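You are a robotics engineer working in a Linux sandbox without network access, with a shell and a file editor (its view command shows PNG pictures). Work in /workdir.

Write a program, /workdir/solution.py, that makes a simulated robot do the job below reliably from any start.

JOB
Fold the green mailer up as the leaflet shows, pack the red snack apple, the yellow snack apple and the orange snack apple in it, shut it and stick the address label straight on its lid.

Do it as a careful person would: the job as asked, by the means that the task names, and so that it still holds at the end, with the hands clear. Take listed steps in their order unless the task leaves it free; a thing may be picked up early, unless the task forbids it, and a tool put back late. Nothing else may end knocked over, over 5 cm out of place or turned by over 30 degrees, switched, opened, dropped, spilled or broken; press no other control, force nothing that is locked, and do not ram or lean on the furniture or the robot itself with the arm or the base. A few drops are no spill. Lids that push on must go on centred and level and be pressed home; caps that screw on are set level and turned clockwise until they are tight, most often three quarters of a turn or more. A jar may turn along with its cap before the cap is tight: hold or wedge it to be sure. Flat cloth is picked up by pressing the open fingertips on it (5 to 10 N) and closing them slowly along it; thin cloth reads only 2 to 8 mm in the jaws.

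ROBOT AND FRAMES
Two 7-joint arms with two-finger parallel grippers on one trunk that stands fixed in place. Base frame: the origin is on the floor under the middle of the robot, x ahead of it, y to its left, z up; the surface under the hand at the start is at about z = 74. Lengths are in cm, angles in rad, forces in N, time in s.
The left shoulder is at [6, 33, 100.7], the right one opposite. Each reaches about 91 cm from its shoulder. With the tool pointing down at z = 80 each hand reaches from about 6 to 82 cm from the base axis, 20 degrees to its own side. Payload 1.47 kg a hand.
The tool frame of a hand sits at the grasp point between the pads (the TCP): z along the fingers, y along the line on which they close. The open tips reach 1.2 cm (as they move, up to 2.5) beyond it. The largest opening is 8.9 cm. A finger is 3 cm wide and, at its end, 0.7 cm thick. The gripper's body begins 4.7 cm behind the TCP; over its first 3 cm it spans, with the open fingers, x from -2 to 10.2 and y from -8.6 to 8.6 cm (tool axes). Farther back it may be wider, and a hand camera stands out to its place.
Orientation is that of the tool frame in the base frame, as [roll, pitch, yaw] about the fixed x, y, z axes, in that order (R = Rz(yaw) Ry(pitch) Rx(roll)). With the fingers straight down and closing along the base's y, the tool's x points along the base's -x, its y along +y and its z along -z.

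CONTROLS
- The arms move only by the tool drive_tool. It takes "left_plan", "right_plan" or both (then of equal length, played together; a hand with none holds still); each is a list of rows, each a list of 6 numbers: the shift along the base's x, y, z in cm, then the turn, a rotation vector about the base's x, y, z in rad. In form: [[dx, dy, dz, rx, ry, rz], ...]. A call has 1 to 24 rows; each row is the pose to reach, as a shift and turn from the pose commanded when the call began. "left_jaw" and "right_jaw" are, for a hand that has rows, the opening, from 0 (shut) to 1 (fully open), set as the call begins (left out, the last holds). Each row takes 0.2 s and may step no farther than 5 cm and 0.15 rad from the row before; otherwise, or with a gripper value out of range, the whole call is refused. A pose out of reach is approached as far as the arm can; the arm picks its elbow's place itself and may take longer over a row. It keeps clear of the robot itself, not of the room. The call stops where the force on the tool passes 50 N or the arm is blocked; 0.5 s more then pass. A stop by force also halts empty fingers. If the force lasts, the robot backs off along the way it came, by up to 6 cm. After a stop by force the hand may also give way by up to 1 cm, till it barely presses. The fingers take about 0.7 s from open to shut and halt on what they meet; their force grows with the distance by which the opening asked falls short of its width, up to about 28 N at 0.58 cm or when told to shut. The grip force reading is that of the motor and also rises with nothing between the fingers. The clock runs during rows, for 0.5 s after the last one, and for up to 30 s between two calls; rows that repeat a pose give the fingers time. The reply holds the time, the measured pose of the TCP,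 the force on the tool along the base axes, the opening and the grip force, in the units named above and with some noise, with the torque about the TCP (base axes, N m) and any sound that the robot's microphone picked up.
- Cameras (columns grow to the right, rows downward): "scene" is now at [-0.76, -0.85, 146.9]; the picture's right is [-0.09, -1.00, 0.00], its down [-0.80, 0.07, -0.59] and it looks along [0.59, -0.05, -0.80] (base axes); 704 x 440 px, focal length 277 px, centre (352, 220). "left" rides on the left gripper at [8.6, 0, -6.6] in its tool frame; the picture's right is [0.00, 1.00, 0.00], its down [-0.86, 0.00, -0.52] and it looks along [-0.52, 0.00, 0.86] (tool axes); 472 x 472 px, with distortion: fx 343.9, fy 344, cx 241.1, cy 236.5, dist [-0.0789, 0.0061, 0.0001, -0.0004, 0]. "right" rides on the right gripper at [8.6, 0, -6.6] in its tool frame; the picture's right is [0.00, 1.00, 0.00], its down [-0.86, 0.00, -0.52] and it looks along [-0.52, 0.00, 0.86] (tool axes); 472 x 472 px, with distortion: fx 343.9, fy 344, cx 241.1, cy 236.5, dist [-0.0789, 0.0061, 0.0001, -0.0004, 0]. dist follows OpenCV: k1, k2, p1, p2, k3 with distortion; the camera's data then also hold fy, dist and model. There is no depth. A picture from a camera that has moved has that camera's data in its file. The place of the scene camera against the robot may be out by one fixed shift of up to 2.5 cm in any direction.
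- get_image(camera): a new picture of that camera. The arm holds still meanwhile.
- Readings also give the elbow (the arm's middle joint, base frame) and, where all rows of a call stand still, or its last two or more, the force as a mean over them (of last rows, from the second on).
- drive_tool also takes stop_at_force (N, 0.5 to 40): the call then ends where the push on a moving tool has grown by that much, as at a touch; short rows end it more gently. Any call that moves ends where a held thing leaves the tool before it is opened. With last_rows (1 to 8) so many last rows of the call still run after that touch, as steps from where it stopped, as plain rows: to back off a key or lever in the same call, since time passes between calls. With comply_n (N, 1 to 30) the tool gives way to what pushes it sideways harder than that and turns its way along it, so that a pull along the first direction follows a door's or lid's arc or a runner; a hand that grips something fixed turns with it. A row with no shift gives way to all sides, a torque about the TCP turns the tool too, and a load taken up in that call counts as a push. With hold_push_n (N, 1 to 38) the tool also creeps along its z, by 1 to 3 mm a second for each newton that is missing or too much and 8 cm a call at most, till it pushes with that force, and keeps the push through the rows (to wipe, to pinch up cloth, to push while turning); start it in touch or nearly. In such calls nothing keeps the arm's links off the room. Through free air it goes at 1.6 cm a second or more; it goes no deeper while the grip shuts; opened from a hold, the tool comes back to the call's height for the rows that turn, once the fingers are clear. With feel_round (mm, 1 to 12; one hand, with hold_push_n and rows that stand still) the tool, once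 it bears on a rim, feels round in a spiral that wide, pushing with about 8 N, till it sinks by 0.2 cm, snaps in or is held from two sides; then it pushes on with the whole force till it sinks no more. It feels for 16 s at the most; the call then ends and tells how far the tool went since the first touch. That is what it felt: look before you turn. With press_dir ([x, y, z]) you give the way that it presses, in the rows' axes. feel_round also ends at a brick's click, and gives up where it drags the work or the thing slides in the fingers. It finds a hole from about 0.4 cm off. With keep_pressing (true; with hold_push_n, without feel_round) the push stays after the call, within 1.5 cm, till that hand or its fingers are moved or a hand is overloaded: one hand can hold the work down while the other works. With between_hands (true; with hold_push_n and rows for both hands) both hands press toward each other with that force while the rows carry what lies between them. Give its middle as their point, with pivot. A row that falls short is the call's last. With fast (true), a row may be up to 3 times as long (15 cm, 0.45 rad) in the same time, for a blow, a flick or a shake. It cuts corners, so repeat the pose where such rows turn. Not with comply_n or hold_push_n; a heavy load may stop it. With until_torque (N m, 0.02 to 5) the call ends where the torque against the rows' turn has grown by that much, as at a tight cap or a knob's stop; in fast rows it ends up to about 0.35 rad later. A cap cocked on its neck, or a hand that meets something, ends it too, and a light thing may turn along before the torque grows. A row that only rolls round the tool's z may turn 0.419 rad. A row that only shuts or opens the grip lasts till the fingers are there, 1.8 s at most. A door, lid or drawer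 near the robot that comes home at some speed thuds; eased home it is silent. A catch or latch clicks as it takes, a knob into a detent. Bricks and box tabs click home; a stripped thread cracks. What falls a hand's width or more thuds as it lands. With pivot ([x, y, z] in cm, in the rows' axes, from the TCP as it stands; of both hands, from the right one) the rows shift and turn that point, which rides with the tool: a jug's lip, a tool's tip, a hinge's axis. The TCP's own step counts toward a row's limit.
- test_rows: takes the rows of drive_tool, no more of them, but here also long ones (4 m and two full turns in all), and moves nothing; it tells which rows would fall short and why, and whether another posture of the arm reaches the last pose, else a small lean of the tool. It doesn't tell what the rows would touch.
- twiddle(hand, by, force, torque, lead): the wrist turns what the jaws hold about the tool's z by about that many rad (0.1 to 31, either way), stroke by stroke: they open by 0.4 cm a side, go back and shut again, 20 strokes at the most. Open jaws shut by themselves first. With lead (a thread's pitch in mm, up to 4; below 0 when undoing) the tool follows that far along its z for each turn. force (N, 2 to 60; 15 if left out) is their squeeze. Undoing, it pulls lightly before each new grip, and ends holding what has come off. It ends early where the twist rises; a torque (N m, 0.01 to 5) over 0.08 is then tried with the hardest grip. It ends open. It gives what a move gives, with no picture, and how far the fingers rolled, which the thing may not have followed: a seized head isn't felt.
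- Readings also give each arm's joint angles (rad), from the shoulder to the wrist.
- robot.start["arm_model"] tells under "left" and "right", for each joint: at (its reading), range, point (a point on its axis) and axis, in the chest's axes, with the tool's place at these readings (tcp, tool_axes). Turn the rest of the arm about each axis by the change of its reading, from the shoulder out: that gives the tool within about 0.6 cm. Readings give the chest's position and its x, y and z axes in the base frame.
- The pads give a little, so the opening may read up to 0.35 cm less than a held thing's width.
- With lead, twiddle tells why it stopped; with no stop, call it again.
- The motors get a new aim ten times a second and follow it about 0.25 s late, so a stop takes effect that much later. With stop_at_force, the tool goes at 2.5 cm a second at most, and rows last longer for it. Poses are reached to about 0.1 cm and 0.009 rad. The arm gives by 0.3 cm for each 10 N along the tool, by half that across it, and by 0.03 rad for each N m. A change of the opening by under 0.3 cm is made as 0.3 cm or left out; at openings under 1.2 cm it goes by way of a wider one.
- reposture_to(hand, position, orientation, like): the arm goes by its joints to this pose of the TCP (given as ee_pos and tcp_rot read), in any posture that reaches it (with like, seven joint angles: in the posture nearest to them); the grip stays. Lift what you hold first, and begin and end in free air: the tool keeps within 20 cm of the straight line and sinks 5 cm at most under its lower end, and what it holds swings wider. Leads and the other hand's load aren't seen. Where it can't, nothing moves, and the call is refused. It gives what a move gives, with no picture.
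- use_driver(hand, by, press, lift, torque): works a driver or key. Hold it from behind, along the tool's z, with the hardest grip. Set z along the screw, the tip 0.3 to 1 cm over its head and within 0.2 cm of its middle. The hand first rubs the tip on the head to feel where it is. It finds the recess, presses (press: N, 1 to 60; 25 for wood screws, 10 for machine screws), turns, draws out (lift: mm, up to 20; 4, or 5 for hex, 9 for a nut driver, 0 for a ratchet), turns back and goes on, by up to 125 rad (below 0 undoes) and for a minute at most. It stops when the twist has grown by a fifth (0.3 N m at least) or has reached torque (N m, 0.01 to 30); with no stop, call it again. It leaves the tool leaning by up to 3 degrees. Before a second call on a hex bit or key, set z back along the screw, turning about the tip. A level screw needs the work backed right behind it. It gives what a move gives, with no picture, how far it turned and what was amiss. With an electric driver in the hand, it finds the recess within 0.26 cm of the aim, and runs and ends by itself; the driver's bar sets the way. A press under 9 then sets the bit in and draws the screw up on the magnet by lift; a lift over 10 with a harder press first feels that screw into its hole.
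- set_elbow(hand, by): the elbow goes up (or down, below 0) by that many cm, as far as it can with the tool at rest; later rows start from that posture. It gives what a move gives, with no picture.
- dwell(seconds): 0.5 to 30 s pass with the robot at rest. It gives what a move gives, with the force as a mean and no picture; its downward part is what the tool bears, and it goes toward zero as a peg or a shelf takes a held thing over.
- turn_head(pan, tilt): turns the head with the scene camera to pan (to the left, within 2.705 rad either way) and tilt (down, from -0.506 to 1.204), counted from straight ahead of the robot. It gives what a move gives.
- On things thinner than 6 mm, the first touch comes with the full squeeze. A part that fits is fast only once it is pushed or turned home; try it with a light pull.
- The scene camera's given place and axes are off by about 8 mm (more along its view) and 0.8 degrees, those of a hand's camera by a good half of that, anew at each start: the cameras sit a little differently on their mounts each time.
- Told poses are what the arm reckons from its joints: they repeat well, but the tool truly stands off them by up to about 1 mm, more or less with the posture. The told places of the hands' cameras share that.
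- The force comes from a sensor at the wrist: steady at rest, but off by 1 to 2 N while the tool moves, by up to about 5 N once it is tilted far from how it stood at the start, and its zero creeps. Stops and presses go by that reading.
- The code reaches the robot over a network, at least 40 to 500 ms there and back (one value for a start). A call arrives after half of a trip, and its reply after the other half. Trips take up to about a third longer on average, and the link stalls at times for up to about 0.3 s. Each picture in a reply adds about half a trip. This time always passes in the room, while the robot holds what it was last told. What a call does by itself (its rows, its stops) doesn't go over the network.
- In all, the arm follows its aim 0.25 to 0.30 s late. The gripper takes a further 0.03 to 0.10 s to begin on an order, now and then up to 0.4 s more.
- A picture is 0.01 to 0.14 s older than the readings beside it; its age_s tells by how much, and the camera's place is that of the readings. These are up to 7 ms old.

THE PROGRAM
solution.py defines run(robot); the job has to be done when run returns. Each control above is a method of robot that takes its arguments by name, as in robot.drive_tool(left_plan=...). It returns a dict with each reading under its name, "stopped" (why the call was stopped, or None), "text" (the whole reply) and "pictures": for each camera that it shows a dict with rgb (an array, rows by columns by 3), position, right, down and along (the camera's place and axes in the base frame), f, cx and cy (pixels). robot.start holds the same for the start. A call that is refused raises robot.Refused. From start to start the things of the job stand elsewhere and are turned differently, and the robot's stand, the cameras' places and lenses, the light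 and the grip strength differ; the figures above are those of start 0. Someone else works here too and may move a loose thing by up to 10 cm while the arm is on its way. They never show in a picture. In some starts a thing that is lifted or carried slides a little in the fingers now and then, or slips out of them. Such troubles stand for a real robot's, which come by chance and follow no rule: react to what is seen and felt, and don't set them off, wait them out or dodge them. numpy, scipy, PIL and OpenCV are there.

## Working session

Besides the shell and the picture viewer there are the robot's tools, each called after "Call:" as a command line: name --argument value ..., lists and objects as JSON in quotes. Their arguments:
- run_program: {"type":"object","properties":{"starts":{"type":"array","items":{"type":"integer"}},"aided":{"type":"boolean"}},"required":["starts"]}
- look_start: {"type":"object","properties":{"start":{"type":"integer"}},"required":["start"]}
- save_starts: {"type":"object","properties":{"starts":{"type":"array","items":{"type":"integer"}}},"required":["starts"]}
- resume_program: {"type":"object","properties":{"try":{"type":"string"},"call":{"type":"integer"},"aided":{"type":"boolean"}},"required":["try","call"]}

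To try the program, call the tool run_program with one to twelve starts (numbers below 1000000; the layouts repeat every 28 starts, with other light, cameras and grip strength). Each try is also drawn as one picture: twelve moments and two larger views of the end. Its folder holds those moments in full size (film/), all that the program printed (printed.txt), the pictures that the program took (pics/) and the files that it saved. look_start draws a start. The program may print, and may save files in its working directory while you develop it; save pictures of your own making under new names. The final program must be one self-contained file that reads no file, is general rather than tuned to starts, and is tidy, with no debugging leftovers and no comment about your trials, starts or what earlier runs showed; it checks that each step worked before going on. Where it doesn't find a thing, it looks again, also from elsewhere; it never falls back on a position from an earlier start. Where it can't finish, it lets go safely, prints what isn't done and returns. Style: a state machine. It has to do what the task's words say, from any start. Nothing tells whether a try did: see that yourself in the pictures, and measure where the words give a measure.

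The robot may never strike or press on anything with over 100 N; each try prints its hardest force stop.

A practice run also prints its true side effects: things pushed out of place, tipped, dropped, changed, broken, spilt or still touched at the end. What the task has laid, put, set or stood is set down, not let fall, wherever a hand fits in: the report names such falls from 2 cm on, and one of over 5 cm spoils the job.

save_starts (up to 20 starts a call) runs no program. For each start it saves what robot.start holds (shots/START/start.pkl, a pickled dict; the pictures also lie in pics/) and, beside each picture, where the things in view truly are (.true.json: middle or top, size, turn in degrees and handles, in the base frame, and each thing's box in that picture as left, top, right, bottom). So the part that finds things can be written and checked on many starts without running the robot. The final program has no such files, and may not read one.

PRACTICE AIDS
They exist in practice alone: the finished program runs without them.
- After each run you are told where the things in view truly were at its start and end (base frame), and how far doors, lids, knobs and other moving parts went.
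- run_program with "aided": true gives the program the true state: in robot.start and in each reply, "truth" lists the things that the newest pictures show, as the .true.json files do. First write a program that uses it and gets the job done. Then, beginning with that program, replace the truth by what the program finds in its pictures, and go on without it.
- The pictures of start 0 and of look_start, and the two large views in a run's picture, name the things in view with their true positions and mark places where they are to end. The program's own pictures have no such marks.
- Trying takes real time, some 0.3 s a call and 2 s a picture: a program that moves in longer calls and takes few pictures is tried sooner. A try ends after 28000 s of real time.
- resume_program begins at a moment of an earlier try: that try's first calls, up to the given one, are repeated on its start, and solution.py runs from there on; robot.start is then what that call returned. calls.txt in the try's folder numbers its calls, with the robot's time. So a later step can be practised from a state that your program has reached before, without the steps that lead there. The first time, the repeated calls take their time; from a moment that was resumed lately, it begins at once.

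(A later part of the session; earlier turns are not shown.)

Call:
run_program --starts '[7,1,8,14]' --aided true

```text
start 7: the program ran to its end; ended at 603 s after 299 calls; force stops 1, the hardest at 53 N; side effects: none; picture: runs/048_start7/film.png
truly, at the start (base frame, cm): green mailer middle [48.4, 3.6, 74.1], turned -105.0 degrees; snack apple middle [48.2, -34.5, 76.5], turned -3.0 degrees; green mailer inside top [48.8, 3.5, 74.3], turned -105.0 degrees; snack apple middle [62.7, -37.9, 76.6], turned -105.0 degrees; snack apple middle [61.9, -20.2, 76.6], turned -143.0 degrees; address label middle [60.8, 35.2, 81.5], turned -94.0 degrees; green mailer front wall middle [39.4, 6.0, 74.1], turned to 0.0 degrees (shut 90.0, open 0.0); green mailer left front ear middle [42.8, 18.2, 74.1], turned to -0.0 degrees (shut 90.0, open 0.0); green mailer left outer wall middle [52.0, 16.9, 74.1], turned to -0.0 degrees (shut 90.0, open 0.0); green mailer back wall middle [57.4, 1.1, 74.1], turned to -0.0 degrees (shut 90.0, open 0.0); green mailer left wall top middle [53.0, 20.5, 74.1], turned to 0.0 degrees (shut 90.0, open 0.0); green mailer left back ear middle [60.6, 13.3, 74.1], turned to 0.0 degrees (shut 90.0, open 0.0); green mailer right inner wall middle [42.8, -17.0, 74.1], turned to 0.0 degrees (shut 90.0, open 0.0); green mailer right front ear middle [36.2, -6.2, 74.1], turned to -0.0 degrees (shut 90.0, open 0.0); green mailer left inner wall middle [54.0, 24.1, 74.1], turned to 0.0 degrees (shut 90.0, open 0.0); green mailer right outer wall middle [44.8, -9.7, 74.1], turned to -0.0 degrees (shut 90.0, open 0.0)
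truly, at the end (base frame, cm): green mailer middle [44.8, 0.3, 74.1], turned -75.0 degrees; snack apple middle [52.5, -42.2, 76.5], turned -12.0 degrees; green mailer inside top [45.2, 0.4, 74.3], turned -75.0 degrees; snack apple middle [62.7, -37.9, 76.6], turned -105.0 degrees; snack apple middle [64.8, -30.4, 76.6], turned -153.0 degrees; address label middle [60.8, 35.2, 81.5], turned -94.0 degrees; green mailer left lid wing middle [54.6, 15.0, 84.5], turned to 0.4 degrees (shut 90.0, open 0.0); green mailer left wall top middle [41.0, 14.6, 79.8], turned to 45.7 degrees (shut 90.0, open 0.0); green mailer right inner wall middle [47.9, -11.8, 82.8], turned to 3.7 degrees (shut 90.0, open 0.0); green mailer left inner wall middle [41.9, 11.5, 81.3], turned to 63.7 degrees (shut 90.0, open 0.0); green mailer right wall top middle [48.5, -13.8, 79.8], turned to 71.1 degrees (shut 90.0, open 0.0)
truly, parts that move: green mailer front wall turns from 90 (shut) to 0 (open) degrees: 0 at the start, -3.9 to 154.1 on the way, 80.9 at the end; green mailer left front ear turns from 90 (shut) to 0 (open) degrees: -0 at the start, -49.7 to 169.5 on the way, 86.8 at the end; green mailer left outer wall turns from 90 (shut) to 0 (open) degrees: -0 at the start, -0 to 90.5 on the way, 49.9 at the end; green mailer back wall turns from 90 (shut) to 0 (open) degrees: -0 at the start, -0.7 to 121.9 on the way, 54.2 at the end; green mailer left wall top turns from 90 (shut) to 0 (open) degrees: 0 at the start, 0 to 84.2 on the way, 45.7 at the end; green mailer left back ear turns from 90 (shut) to 0 (open) degrees: 0 at the start, 0 to 172 on the way, 89.4 at the end; green mailer right inner wall turns from 90 (shut) to 0 (open) degrees: 0 at the start, -23.5 to 110.8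 on the way, 3.7 at the end; green mailer right front ear turns from 90 (shut) to 0 (open) degrees: -0 at the start, -49.7 to 172 on the way, 90.9 at the end
right side: ('outer', 1) stands at 52 degrees
right side: stopped in row 2 (right hand): the force on the tool passed its limit at 53 N (the readings are from after the stop); the commanded pose is now the measured one
Not done: right side, pack, right wing, left wing, tuck, crease, shut, peel, stick

start 1: the program ran to its end; ended at 469 s after 257 calls; force stops 1, the hardest at 51 N; side effects: none; picture: runs/048_start1/film.png
truly, at the start (base frame, cm): green mailer middle [55.0, -10.7, 74.1], turned -100.0 degrees; snack apple middle [42.9, -32.6, 76.5], turned 164.0 degrees; green mailer inside top [55.4, -10.8, 74.3], turned -100.0 degrees; snack apple middle [57.2, -40.8, 76.6], turned 25.0 degrees; snack apple middle [78.2, -30.3, 76.6], turned 38.0 degrees; address label middle [62.0, 31.3, 81.5], turned -116.0 degrees; green mailer right inner wall middle [51.2, -31.7, 74.1], turned to 0.0 degrees (shut 90.0, open 0.0); green mailer right wall top middle [51.9, -28.0, 74.1], turned to 0.0 degrees (shut 90.0, open 0.0); green mailer right outer wall middle [52.5, -24.3, 74.1], turned to -0.0 degrees (shut 90.0, open 0.0); green mailer right front ear middle [43.7, -21.5, 74.1], turned to -0.0 degrees (shut 90.0, open 0.0); green mailer right back ear middle [61.8, -24.8, 74.1], turned to 0.0 degrees (shut 90.0, open 0.0); green mailer right lid wing middle [71.2, -25.6, 74.1], turned to 0.0 degrees (shut 90.0, open 0.0); green mailer left front ear middle [48.2, 3.4, 74.1], turned to -0.0 degrees (shut 90.0, open 0.0); green mailer front wall middle [45.8, -9.0, 74.1],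 turned to 0.0 degrees (shut 90.0, open 0.0); green mailer back wall middle [64.2, -12.4, 74.1], turned to -0.0 degrees (shut 90.0, open 0.0); green mailer left outer wall middle [57.5, 2.9, 74.1], turned to -0.0 degrees (shut 90.0, open 0.0)
truly, at the end (base frame, cm): green mailer middle [44.8, -10.9, 74.1], turned -104.0 degrees; snack apple middle [44.1, -43.1, 76.5], turned 148.0 degrees; green mailer inside top [45.2, -11.0, 74.3], turned -104.0 degrees; snack apple middle [57.2, -40.8, 76.6], turned 25.0 degrees; snack apple middle [78.2, -30.3, 76.6], turned 38.0 degrees; address label middle [62.0, 31.3, 81.5], turned -116.0 degrees; green mailer right inner wall middle [39.5, -31.6, 74.2], turned to -0.0 degrees (shut 90.0, open 0.0); green mailer right lid wing middle [54.8, -25.6, 84.4], turned to 0.0 degrees (shut 90.0, open 0.0); green mailer right wall top middle [40.5, -27.9, 74.2], turned to -0.0 degrees (shut 90.0, open 0.0); green mailer right back ear middle [47.9, -21.9, 78.4], turned to 92.8 degrees (shut 90.0, open 0.0); green mailer right outer wall middle [41.4, -24.3, 74.2], turned to 0.0 degrees (shut 90.0, open 0.0); green mailer right front ear middle [38.5, -19.7, 77.9], turned to 89.1 degrees (shut 90.0, open 0.0)
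truly, parts that move: green mailer right inner wall turns from 90 (shut) to 0 (open) degrees: 0 at the start, 0 to 0 on the way, -0 at the end; green mailer right wall top turns from 90 (shut) to 0 (open) degrees: 0 at the start, 0 to 0 on the way, -0 at the end; green mailer right outer wall turns from 90 (shut) to 0 (open) degrees: -0 at the start, -0 to 0.7 on the way, 0 at the end; green mailer right front ear turns from 90 (shut) to 0 (open) degrees: -0 at the start, -50.2 to 172 on the way, 89.1 at the end; green mailer right back ear turns from 90 (shut) to 0 (open) degrees: 0 at the start, 0 to 172 on the way, 92.8 at the end; green mailer right lid wing turns from 90 (shut) to 0 (open) degrees: 0 at the start, -0.4 to 0.4 on the way, 0 at the end; green mailer left front ear turns from 90 (shut) to 0 (open) degrees: -0 at the start, -50.2 to 169.8 on the way, 87 at the end; green mailer front wall turns from 90 (shut) to 0 (open) degrees: 0 at the start, -4 to 154.1 on the way, 79.3 at the end
left side: ('outer', -1) stands at 52 degrees
left side: stopped in row 2 (left hand): the force on the tool passed its limit at 51 N (the readings are from after the stop); the commanded pose is now the measured one
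Not done: left side, right side, pack, right wing, left wing, tuck, crease, shut, peel, stick

start 8: the program ran to its end; ended at 851 s after 459 calls; force stops 0; side effects: none; picture: runs/048_start8/film.png
truly, at the start (base frame, cm): green mailer middle [50.8, 8.8, 74.1], turned -95.0 degrees; snack apple middle [42.3, -13.4, 76.6], turned -105.0 degrees; green mailer inside top [51.2, 8.8, 74.3], turned -95.0 degrees; snack apple middle [50.6, -23.7, 76.6], turned 142.0 degrees; snack apple middle [69.3, -23.0, 76.6], turned 130.0 degrees; address label middle [67.6, 39.3, 81.5], turned -124.0 degrees; green mailer left front ear middle [42.7, 22.2, 74.1], turned to -0.0 degrees (shut 90.0, open 0.0); green mailer front wall middle [41.5, 9.6, 74.1], turned to 0.0 degrees (shut 90.0, open 0.0); green mailer right inner wall middle [49.0, -12.4, 74.1], turned to -0.0 degrees (shut 90.0, open 0.0); green mailer left outer wall middle [52.0, 22.6, 74.1], turned to -0.0 degrees (shut 90.0, open 0.0); green mailer right wall top middle [49.3, -8.7, 74.1], turned to -0.0 degrees (shut 90.0, open 0.0); green mailer left wall top middle [52.4, 26.4, 74.1], turned to 0.0 degrees (shut 90.0, open 0.0); green mailer right outer wall middle [49.6, -4.9, 74.1], turned to -0.0 degrees (shut 90.0, open 0.0); green mailer right front ear middle [40.5, -2.9, 74.1], turned to -0.0 degrees (shut 90.0, open 0.0); green mailer left inner wall middle [52.7, 30.1, 74.1], turned to 0.0 degrees (shut 90.0, open 0.0); green mailer left back ear middle [61.1, 20.6, 74.1], turned to 0.0 degrees (shut 90.0, open 0.0)
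truly, at the end (base frame, cm): green mailer middle [51.0, -1.7, 74.1], turned -92.0 degrees; address label middle [49.6, -2.7, 81.0], turned -96.0 degrees
truly, parts that move: green mailer left front ear turns from 90 (shut) to 0 (open) degrees: -0 at the start, -78.6 to 172 on the way, 89.5 at the end; green mailer front wall turns from 90 (shut) to 0 (open) degrees: 0 at the start, -4 to 161.6 on the way, 89.4 at the end; green mailer right inner wall turns from 90 (shut) to 0 (open) degrees: -0 at the start, -0 to 109.1 on the way, 98.3 at the end; green mailer left outer wall turns from 90 (shut) to 0 (open) degrees: -0 at the start, -0 to 90.4 on the way, 89.7 at the end; green mailer right wall top turns from 90 (shut) to 0 (open) degrees: -0 at the start, -0 to 99.6 on the way, 81 at the end; green mailer left wall top turns from 90 (shut) to 0 (open) degrees: 0 at the start, 0 to 99.4 on the way, 81.2 at the end; green mailer right outer wall turns from 90 (shut) to 0 (open) degrees: -0 at the start, -0 to 90.4 on the way, 89.7 at the end; green mailer right front ear turns from 90 (shut) to 0 (open) degrees: -0 at the start, -78.6 to 172 on the way, 89.5 at the end
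right side: stopped in row 6 (right hand): the arm was blocked; the commanded pose is now the measured one
The mailer is folded, packed, shut and labelled.

start 14: the program ran to its end; ended at 471 s after 252 calls; force stops 0; side effects: none; picture: runs/048_start14/film.png
truly, at the start (base frame, cm): green mailer middle [50.5, -9.0, 74.1], turned -92.0 degrees; snack apple middle [48.9, -54.8, 76.5], turned 156.0 degrees; green mailer inside top [50.9, -9.1, 74.3], turned -92.0 degrees; snack apple middle [50.7, -44.4, 76.6], turned 49.0 degrees; snack apple middle [61.1, -47.5, 76.6], turned -100.0 degrees; address label middle [48.4, 23.8, 81.5], turned -77.0 degrees; green mailer left outer wall middle [51.0, 4.7, 74.1], turned to -0.0 degrees (shut 90.0, open 0.0); green mailer right inner wall middle [49.7, -30.3, 74.1], turned to 0.0 degrees (shut 90.0, open 0.0); green mailer left wall top middle [51.1, 8.5, 74.1], turned to 0.0 degrees (shut 90.0, open 0.0); green mailer left front ear middle [41.7, 3.9, 74.1], turned to -0.0 degrees (shut 90.0, open 0.0); green mailer left back ear middle [60.2, 3.2, 74.1], turned to 0.0 degrees (shut 90.0, open 0.0); green mailer left inner wall middle [51.3, 12.2, 74.1], turned to 0.0 degrees (shut 90.0, open 0.0); green mailer right wall top middle [49.8, -26.6, 74.1], turned to 0.0 degrees (shut 90.0, open 0.0); green mailer front wall middle [41.1, -8.7, 74.1], turned to 0.0 degrees (shut 90.0, open 0.0); green mailer back wall middle [59.8, -9.4, 74.1], turned to -0.0 degrees (shut 90.0, open 0.0); green mailer right outer wall middle [49.9, -22.8, 74.1], turned to -0.0 degrees (shut 90.0, open 0.0)
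truly, at the end (base frame, cm): green mailer middle [45.1, -10.5, 74.1], turned -104.0 degrees; snack apple middle [48.9, -54.8, 76.5], turned 156.0 degrees; green mailer inside top [45.5, -10.6, 74.3], turned -104.0 degrees; snack apple middle [53.4, -47.1, 76.6], turned -13.0 degrees; snack apple middle [61.1, -47.5, 76.6], turned -100.0 degrees; address label middle [48.4, 23.8, 81.5], turned -77.0 degrees; green mailer right lid wing middle [55.3, -25.1, 84.4], turned to 0.2 degrees (shut 90.0, open 0.0); green mailer right inner wall middle [40.1, -31.2, 74.2], turned to 0.0 degrees (shut 90.0, open 0.0); green mailer right back ear middle [48.4, -21.4, 78.4], turned to 93.1 degrees (shut 90.0, open 0.0); green mailer right front ear middle [39.4, -19.4, 77.6], turned to 89.6 degrees (shut 90.0, open 0.0); green mailer tuck flap middle [63.1, -14.8, 91.6], turned to 0.2 degrees (shut 90.0, open 0.0); label feeder middle [51.6, 24.5, 77.7], turned -77.0 degrees; green mailer right wall top middle [41.0, -27.6, 74.2], turned to 0.1 degrees (shut 90.0, open 0.0); green mailer right outer wall middle [41.9, -23.9, 74.2], turned to 0.0 degrees (shut 90.0, open 0.0); green mailer lid middle [58.1, -13.6, 84.4], turned to 0.8 degrees (shut 90.0, open 0.0)
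truly, parts that move: green mailer left outer wall turns from 90 (shut) to 0 (open) degrees: -0 at the start, -0 to 91 on the way, 50.5 at the end; green mailer right inner wall turns from 90 (shut) to 0 (open) degrees: 0 at the start, 0 to 0 on the way, 0 at the end; green mailer left wall top turns from 90 (shut) to 0 (open) degrees: 0 at the start, 0 to 99.5 on the way, 56.3 at the end; green mailer left front ear turns from 90 (shut) to 0 (open) degrees: -0 at the start, -78.4 to 172 on the way, 89.3 at the end; green mailer left back ear turns from 90 (shut) to 0 (open) degrees: 0 at the start, 0 to 172 on the way, 89.3 at the end; green mailer left inner wall turns from 90 (shut) to 0 (open) degrees: 0 at the start, 0 to 89.6 on the way, 44.2 at the end; green mailer right wall top turns from 90 (shut) to 0 (open) degrees: 0 at the start, 0 to 0.1 on the way, 0.1 at the end; green mailer front wall turns from 90 (shut) to 0 (open) degrees: 0 at the start, -3.8 to 161.5 on the way, 85.9 at the end
left side: stopped in row 2 (left hand): the held thing left the tool; the commanded pose is now the measured one
left side: stopped in row 2 (left hand): the held thing left the tool; the commanded pose is now the measured one
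Not done: left side, right side, pack, right wing, left wing, tuck, crease, shut, peel, stick
```

```bash
cd /workdir; wc -l src/*; ls runs | tail -20
```

```text
  366 src/a_core.py
  418 src/b_sight.py
  446 src/c_moves.py
  317 src/d_plan.py
  411 src/e_job.py
 1958 total
043_start7
044_start7
045_start12
045_start18
045_start26
045_start7
046_start1
046_start14
046_start3
046_start7
046_start8
047_start1
047_start14
047_start3
047_start7
047_start8
048_start1
048_start14
048_start7
048_start8
```

```bash
cd /workdir; cat src/a_core.py
```

```text
"""Folds the mailer, packs the three apples, shuts the lid and sticks the label on it."""
import collections
import contextlib
import functools
import itertools
import math

import cv2
import numpy as np
from scipy.optimize import least_squares
from scipy.spatial import cKDTree
from scipy.spatial.transform import Rotation

X, Y, UP = np.eye(3)
OPEN = 8.89
TABLE = 74.0


class Trouble(Exception):
    """A step did not go as planned."""


# ---------------------------------------------------------------- geometry

def vec(*values):
    return np.array(values, float)


def sin(degrees):
    return math.sin(math.radians(degrees))


def cos(degrees):
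    return math.cos(math.radians(degrees))


def signed(degrees):
    return (degrees + 180) % 360 - 180


def norm(v):
    return float(np.linalg.norm(v))


def unit(v):
    return np.asarray(v, float) / norm(v)


def spin(rotvec):
    return Rotation.from_rotvec(rotvec).as_matrix()


def rot(axis, degrees):
    return spin(unit(axis) * math.radians(degrees))


def turn_between(first, second):
    return Rotation.from_matrix(second @ first.T).as_rotvec()


def axes(fingers, camera):
    """Tool axes from the direction of the fingers and the side that the camera is on."""
    z = unit(fingers)
    x = unit(np.asarray(camera, float) - z * (z @ camera))
    return np.column_stack([x, np.cross(z, x), z])


def tip_reach(gap):
    """How far the fingertips stand out beyond the TCP at an opening."""
    return math.sqrt(5.5 ** 2 - (gap / 2 - 0.9) ** 2) - 2.99


class Pose:
    """Place and axes of a tool in the base frame."""

    def __init__(self, p, R):
        self.p, self.R = np.asarray(p, float), R

    def __add__(self, shift):
        return Pose(self.p + shift, self.R)

    def back(self, distance):
        return self + -distance * self.R[:, 2]

    def turned(self, centre, R):
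        return Pose(centre + R @ (self.p - centre), R @ self.R)

    def steps_to(self, goal, step, turn):
        rotvec = turn_between(self.R, goal.R)
        n = max(1, math.ceil(max(norm(goal.p - self.p) / step, norm(rotvec) / turn) - 1e-6))
        return [Pose(self.p + (goal.p - self.p) * i / n, spin(rotvec * i / n) @ self.R)
                for i in range(1, n + 1)]


class Frame:
    """A level frame; mirrored (side -1), it lets one set of moves serve both sides."""

    def __init__(self, x, y, yaw, side=1, z=TABLE):
        self.x, self.y, self.yaw = x, y, yaw
        self.origin = vec(x, y, z)
        self.R = rot(UP, yaw) * vec(side, 1, 1)

    def side(self, side):
        return Frame(self.x, self.y, self.yaw, side)

    def near(self, other, distance, degrees):
        return norm(self.origin - other.origin) < distance and abs(signed(self.yaw - other.yaw)) < degrees

    def point(self, *local):
        return self.origin + self.R @ vec(*local)

    def along(self, *local):
        return self.R @ vec(*local)

    def local(self, point):
        return (np.asarray(point) - self.origin) @ self.R

    def tip(self, point, fingers, camera, gap=0.0, pad=None):
        """The pose with the fingertips, or the tip on the side named by pad, at a point."""
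        R = axes(self.along(*fingers), self.along(*camera))
        p = self.point(*point) - R[:, 2] * tip_reach(gap)
        if pad is not None:
            p -= R[:, 1] * np.sign(R[:, 1] @ self.along(*pad)) * gap / 2
        return Pose(p, R)

    def touch(self, point, normal, fingers, camera):
        """The pose with the leading corner of the shut fingertips at a point of a face."""
        R = axes(fingers, camera)
        lead = R[:, :2] @ (vec(1.45, 0.7) * np.clip(8 * normal @ R[:, :2], -1, 1))
        return self.tip(vec(*point) + lead, fingers, camera)


# ---------------------------------------------------------------- the arms

@functools.lru_cache
def hand_shape(gap):
    """Points on the fingers, the camera and the wrist, in the tool frame."""
    reach, half = tip_reach(gap), gap / 2
    finger = [(half + 0.7, reach), (half + 1, reach - 2.5), (half + 2.2, reach - 4.3), (half + 3.7, reach - 5.8),
              (max(half + 4.1, 5.5), -7), (max(half + 2.5, 5.5), -9)]
    points = [(x, side * y, z) for x in (-1.6, 1.6) for side in (-1, 1) for y, z in finger]
    points += itertools.product((6.5, 10.2), (-2.3, 2.3), (-4.7, -7.4, -10))
    points += [(4.6 * cos(a), 4.6 * sin(a), z) for a in range(0, 360, 45) for z in range(-30, -9, 4)]
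    return np.array(points)


def hand_points(pose, gap):
    return hand_shape(round(gap, 1)) @ pose.R.T + pose.p


class Kinematics:
    """Forward and inverse kinematics of one arm."""

    def __init__(self, model, chest):
        self.at = np.array(model['at'])
        self.limits = np.array(model['range'])
        self.points = np.array(model['point']) + chest
        self.axes = np.array([unit(a) for a in model['axis']])
        self.tool = Pose(np.array(model['tcp']) + chest, np.array(model['tool_axes']).T)

    def chain(self, q):
        R, shift, points, joint_axes = np.eye(3), np.zeros(3), [], []
        for point, axis, turn in zip(self.points, self.axes, spin(self.axes * (q - self.at)[:, None])):
            points.append(R @ point + shift)
            joint_axes.append(R @ axis)
            shift = shift + R @ (point - turn @ point)
            R = R @ turn
        return Pose(R @ self.tool.p + shift, R @ self.tool.R), np.array(points), np.array(joint_axes)

    def refine(self, goal, q, rounds):
        """Damped steps toward the goal that also bring the elbow upright."""
        for left in range(rounds, -1, -1):
            now, points, joint_axes = self.chain(q)
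            error = np.r_[(goal.p - now.p) / 30, turn_between(now.R, goal.R)]
            if left == 0:
                return q, norm(error)
            J = np.r_[np.cross(joint_axes, now.p - points).T / 30, joint_axes.T]
            inverse = J.T @ np.linalg.inv(J @ J.T + 1e-3 * np.eye(6))
            upright = -0.4 * q[2] * np.eye(7)[2] * (left > 3)
            dq = inverse @ error + upright - inverse @ (J @ upright)
            q = q + dq / max(1, np.abs(dq).max() / 0.4)
            q[:6] = np.clip(q[:6], self.limits[:6, 0] + 0.03, self.limits[:6, 1] - 0.03)

    def posture(self, goal):
        """Joint angles at the goal with the elbow up and the wrist bent down, or None."""
        reach = goal.p - self.points[0]
        heading = math.atan2(reach[1], reach[0]) * self.axes[0][2]
        for roll in (0.0, 1.2, -1.2):
            q = vec(heading, 0.2, 0, 1.5, roll, 1.1, 0)
            twist = self.chain(q)[0].R.T @ goal.R
            q[6] = -math.atan2(twist[1, 0] - twist[0, 1], twist[0, 0] + twist[1, 1]) * np.sign(
                -self.axes[6] @ self.tool.R[:, 2])
            q, error = self.refine(goal, q, 22)
            if error < 5e-3 and q[5] > 0:
                q[6] = (q[6] + math.pi) % (2 * math.pi) - math.pi
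                return q
        return None

    def passes(self, way):
        """How many of these poses the arm gets through, with some room left in its joints."""
        q = self.posture(way[0])
        if q is None:
            return 0
        for count, (start, end) in enumerate(zip(way[:1] + way, way)):
            for pose in start.steps_to(end, 6, 0.25):
                q, error = self.refine(pose, q, 4)
                if error > 0.01 or not 0.5 < q[3] < 2.95 or q[5] < 0.15 or max(abs(q[4]), abs(q[6])) > 2.92:
                    return count
        return len(way)

    def follows(self, way):
        return self.passes(way) == len(way)


class Arm:
    """One arm: its readings, and the rows that take it somewhere."""

    def __init__(self, bot, name, model, chest):
        self.bot, self.name = bot, name
        self.side = 1 if name == 'right' else -1
        self.kinematics = Kinematics(model, chest)
        self.shoulder = self.kinematics.points[0]
        self.aim = self.pose

    def reading(self, key):
        return np.array(self.bot.reply[f'{self.name}_{key}'], float)

    @property
    def pose(self):
        return Pose(self.reading('ee_pos'), Rotation.from_euler('xyz', self.reading('tcp_rot')).as_matrix())

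    @property
    def force(self):
        return self.reading('wrist_force')

    @property
    def gap(self):
        return float(self.reading('finger_gap'))

    @property
    def tip(self):
        return self.pose.back(-tip_reach(self.gap)).p

    def line(self, *way, step=3.0, turn=0.14):
        """Rows straight through the given poses."""
        rows = [self.aim]
        for pose in way:
            rows += rows[-1].steps_to(pose, step, turn)
        return rows[1:]

    def route(self, goal, *via):
        """Rows through free air: the TCP passes the via points while the joints turn evenly."""
        first, last = self.reading('joint angles'), self.kinematics.posture(goal)
        if last is None:
            raise Trouble(f'the {self.name} arm cannot reach {goal.p.round()}')
        last[6] = np.clip(last[6], -3.0, 3.0)
        points = np.array([self.aim.p, *via, goal.p])
        run = np.r_[0, np.cumsum(np.linalg.norm(np.diff(points, axis=0), axis=1))]
        shares = np.linspace(0, 1, 61)
        turns = [self.kinematics.chain(first + s * (last - first))[0].R for s in shares]
        off_first, off_last = turn_between(turns[0], self.aim.R), turn_between(turns[-1], goal.R)
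        dense = [Pose([np.interp(s * run[-1], run, points[:, i]) for i in range(3)],
                      spin((1 - s) * off_first + s * off_last) @ R) for s, R in zip(shares, turns)]
        cost = np.r_[0, np.cumsum([max(norm(b.p - a.p) / 4.8, norm(turn_between(a.R, b.R)) / 0.146) + 1e-9
                                   for a, b in zip(dense, dense[1:])])]
        rows = []
        for place in np.interp(np.linspace(0, cost[-1], math.ceil(cost[-1]) + 1)[1:], cost, np.arange(61)):
            i = min(int(place), 59)
            a, b, share = dense[i], dense[i + 1], place - i
            rows.append(Pose(a.p + share * (b.p - a.p), spin(share * turn_between(a.R, b.R)) @ a.R))
        return rows

    def free_route(self, goal, *via, gap=None):
        """The route to a goal, or a detour where that would brush against something."""
        def room(poses):
            return self.bot.clearance(self, np.concatenate(
                [hand_points(pose, max(self.gap, gap or 0)) for pose in poses]))

        start, end = self.aim.p, goal.p
        outward = -self.side * Y
        shifts = [size * unit(way) for size in (6, 12, 18) for way in (UP, outward, -X, UP + outward, outward - X)]
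        detours = [via] + [detour for shift in shifts
                           for detour in ([(start + end) / 2 + shift], [start + shift, end + shift])]
        enough, routes = min(2.5, room([self.aim, goal]) - 0.3), []
        for detour in detours:
            rows = self.route(goal, *detour)
            routes.append((min(room(rows), enough) - 20 * (not self.kinematics.follows(rows[1:-1] or rows)), rows))
            if routes[-1][0] >= enough:
                break
        return max(routes, key=lambda route: route[0])[1]

    def move(self, *way, gap=None, step=3.0, turn=0.14, **options):
        return self.bot.play({self: self.line(*way, step=step, turn=turn)}, {self: gap}, **options)

    def travel(self, goal, *via, gap=None):
        self.bot.travel({self: self.free_route(goal, *via, gap=gap)}, gap)

    def swing_to(self, goal):
        """Goes to a pose by the joints, and so brings the elbow upright."""
        self.bot.reply = self.bot.robot.reposture_to(
            hand=self.name, position=goal.p.tolist(), orientation=Rotation.from_matrix(goal.R).as_euler('xyz').tolist(),
            like=self.kinematics.posture(goal).tolist())
        self.aim = self.pose

    def grip(self, gap):
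        return self.bot.play({self: [self.aim]}, {self: gap})

    def press(self, pose, force):
        """Sets the fingertips down at a pose and bears on them with that force."""
        self.move(pose + 0.5 * UP)
        idle = self.force[2]
        self.move(pose + -0.2 * UP, step=0.25)
        self.bear(idle + force)

    def bear(self, force):
        """Goes down or up a little till the upward force on the tool reads about so much."""
        for _ in range(5):
            miss = force - self.force[2]
            if abs(miss) < 3:
                return
            self.move(self.aim + -UP * np.clip(miss / 32, -0.3, 0.3))


class Bot:
    """Both arms, played together."""

    def __init__(self, robot, clearance):
        self.robot, self.reply, self.clearance, self.clicks = robot, robot.start, clearance, 0
        chest = np.array(robot.start['chest position'])
        self.left, self.right = self.arms = [
            Arm(self, name, robot.start['arm_model'][name], chest) for name in ('left', 'right')]

    def other(self, arm):
        return self.left if arm is self.right else self.right

    def play(self, plans, gaps=None, **options):
        """Runs the rows. Tells whether a touch that was asked for ended them; any other stop is trouble."""
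        count = max(map(len, plans.values()))
        for start in range(0, count, 24):
            call = dict(options)
            rows = {arm: (plan + plan[-1:] * count)[start:min(count, start + 24)] for arm, plan in plans.items()}
            for arm, poses in rows.items():
                call[f'{arm.name}_plan'] = [np.r_[pose.p - arm.aim.p, turn_between(arm.aim.R, pose.R)].tolist()
                                            for pose in poses]
                if gaps and gaps.get(arm) is not None and start == 0:
                    call[f'{arm.name}_jaw'] = min(1.0, gaps[arm] / OPEN)
            self.reply = self.robot.drive_tool(**call)
            self.clicks += self.reply['text'].partition('heard:')[2].split('\n')[0].count('click')
            stopped = self.reply['stopped']
            short = [arm.name for arm, poses in rows.items() if norm(arm.pose.p - poses[-1].p) > 2.0
                     or norm(turn_between(arm.pose.R, poses[-1].R)) > 0.1]
            for arm in self.arms if stopped else rows:
                arm.aim = arm.pose if stopped or short else rows[arm][-1]
            if stopped and 'stop_at_force' in options:
                return True
            if stopped or short:
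                raise Trouble(stopped or f'the {short[0]} arm fell short')
        return False

    def travel(self, plans, gap=None):
        """Runs rows through free air, and there makes up for what stops have shifted the arms' aims."""
        self.play(plans, dict.fromkeys(plans, gap))
        if any(norm(arm.pose.p - arm.aim.p) > 0.15 for arm in plans):
            self.reply = self.robot.dwell(seconds=0.5)
            for arm in plans:
                arm.aim = arm.pose
```

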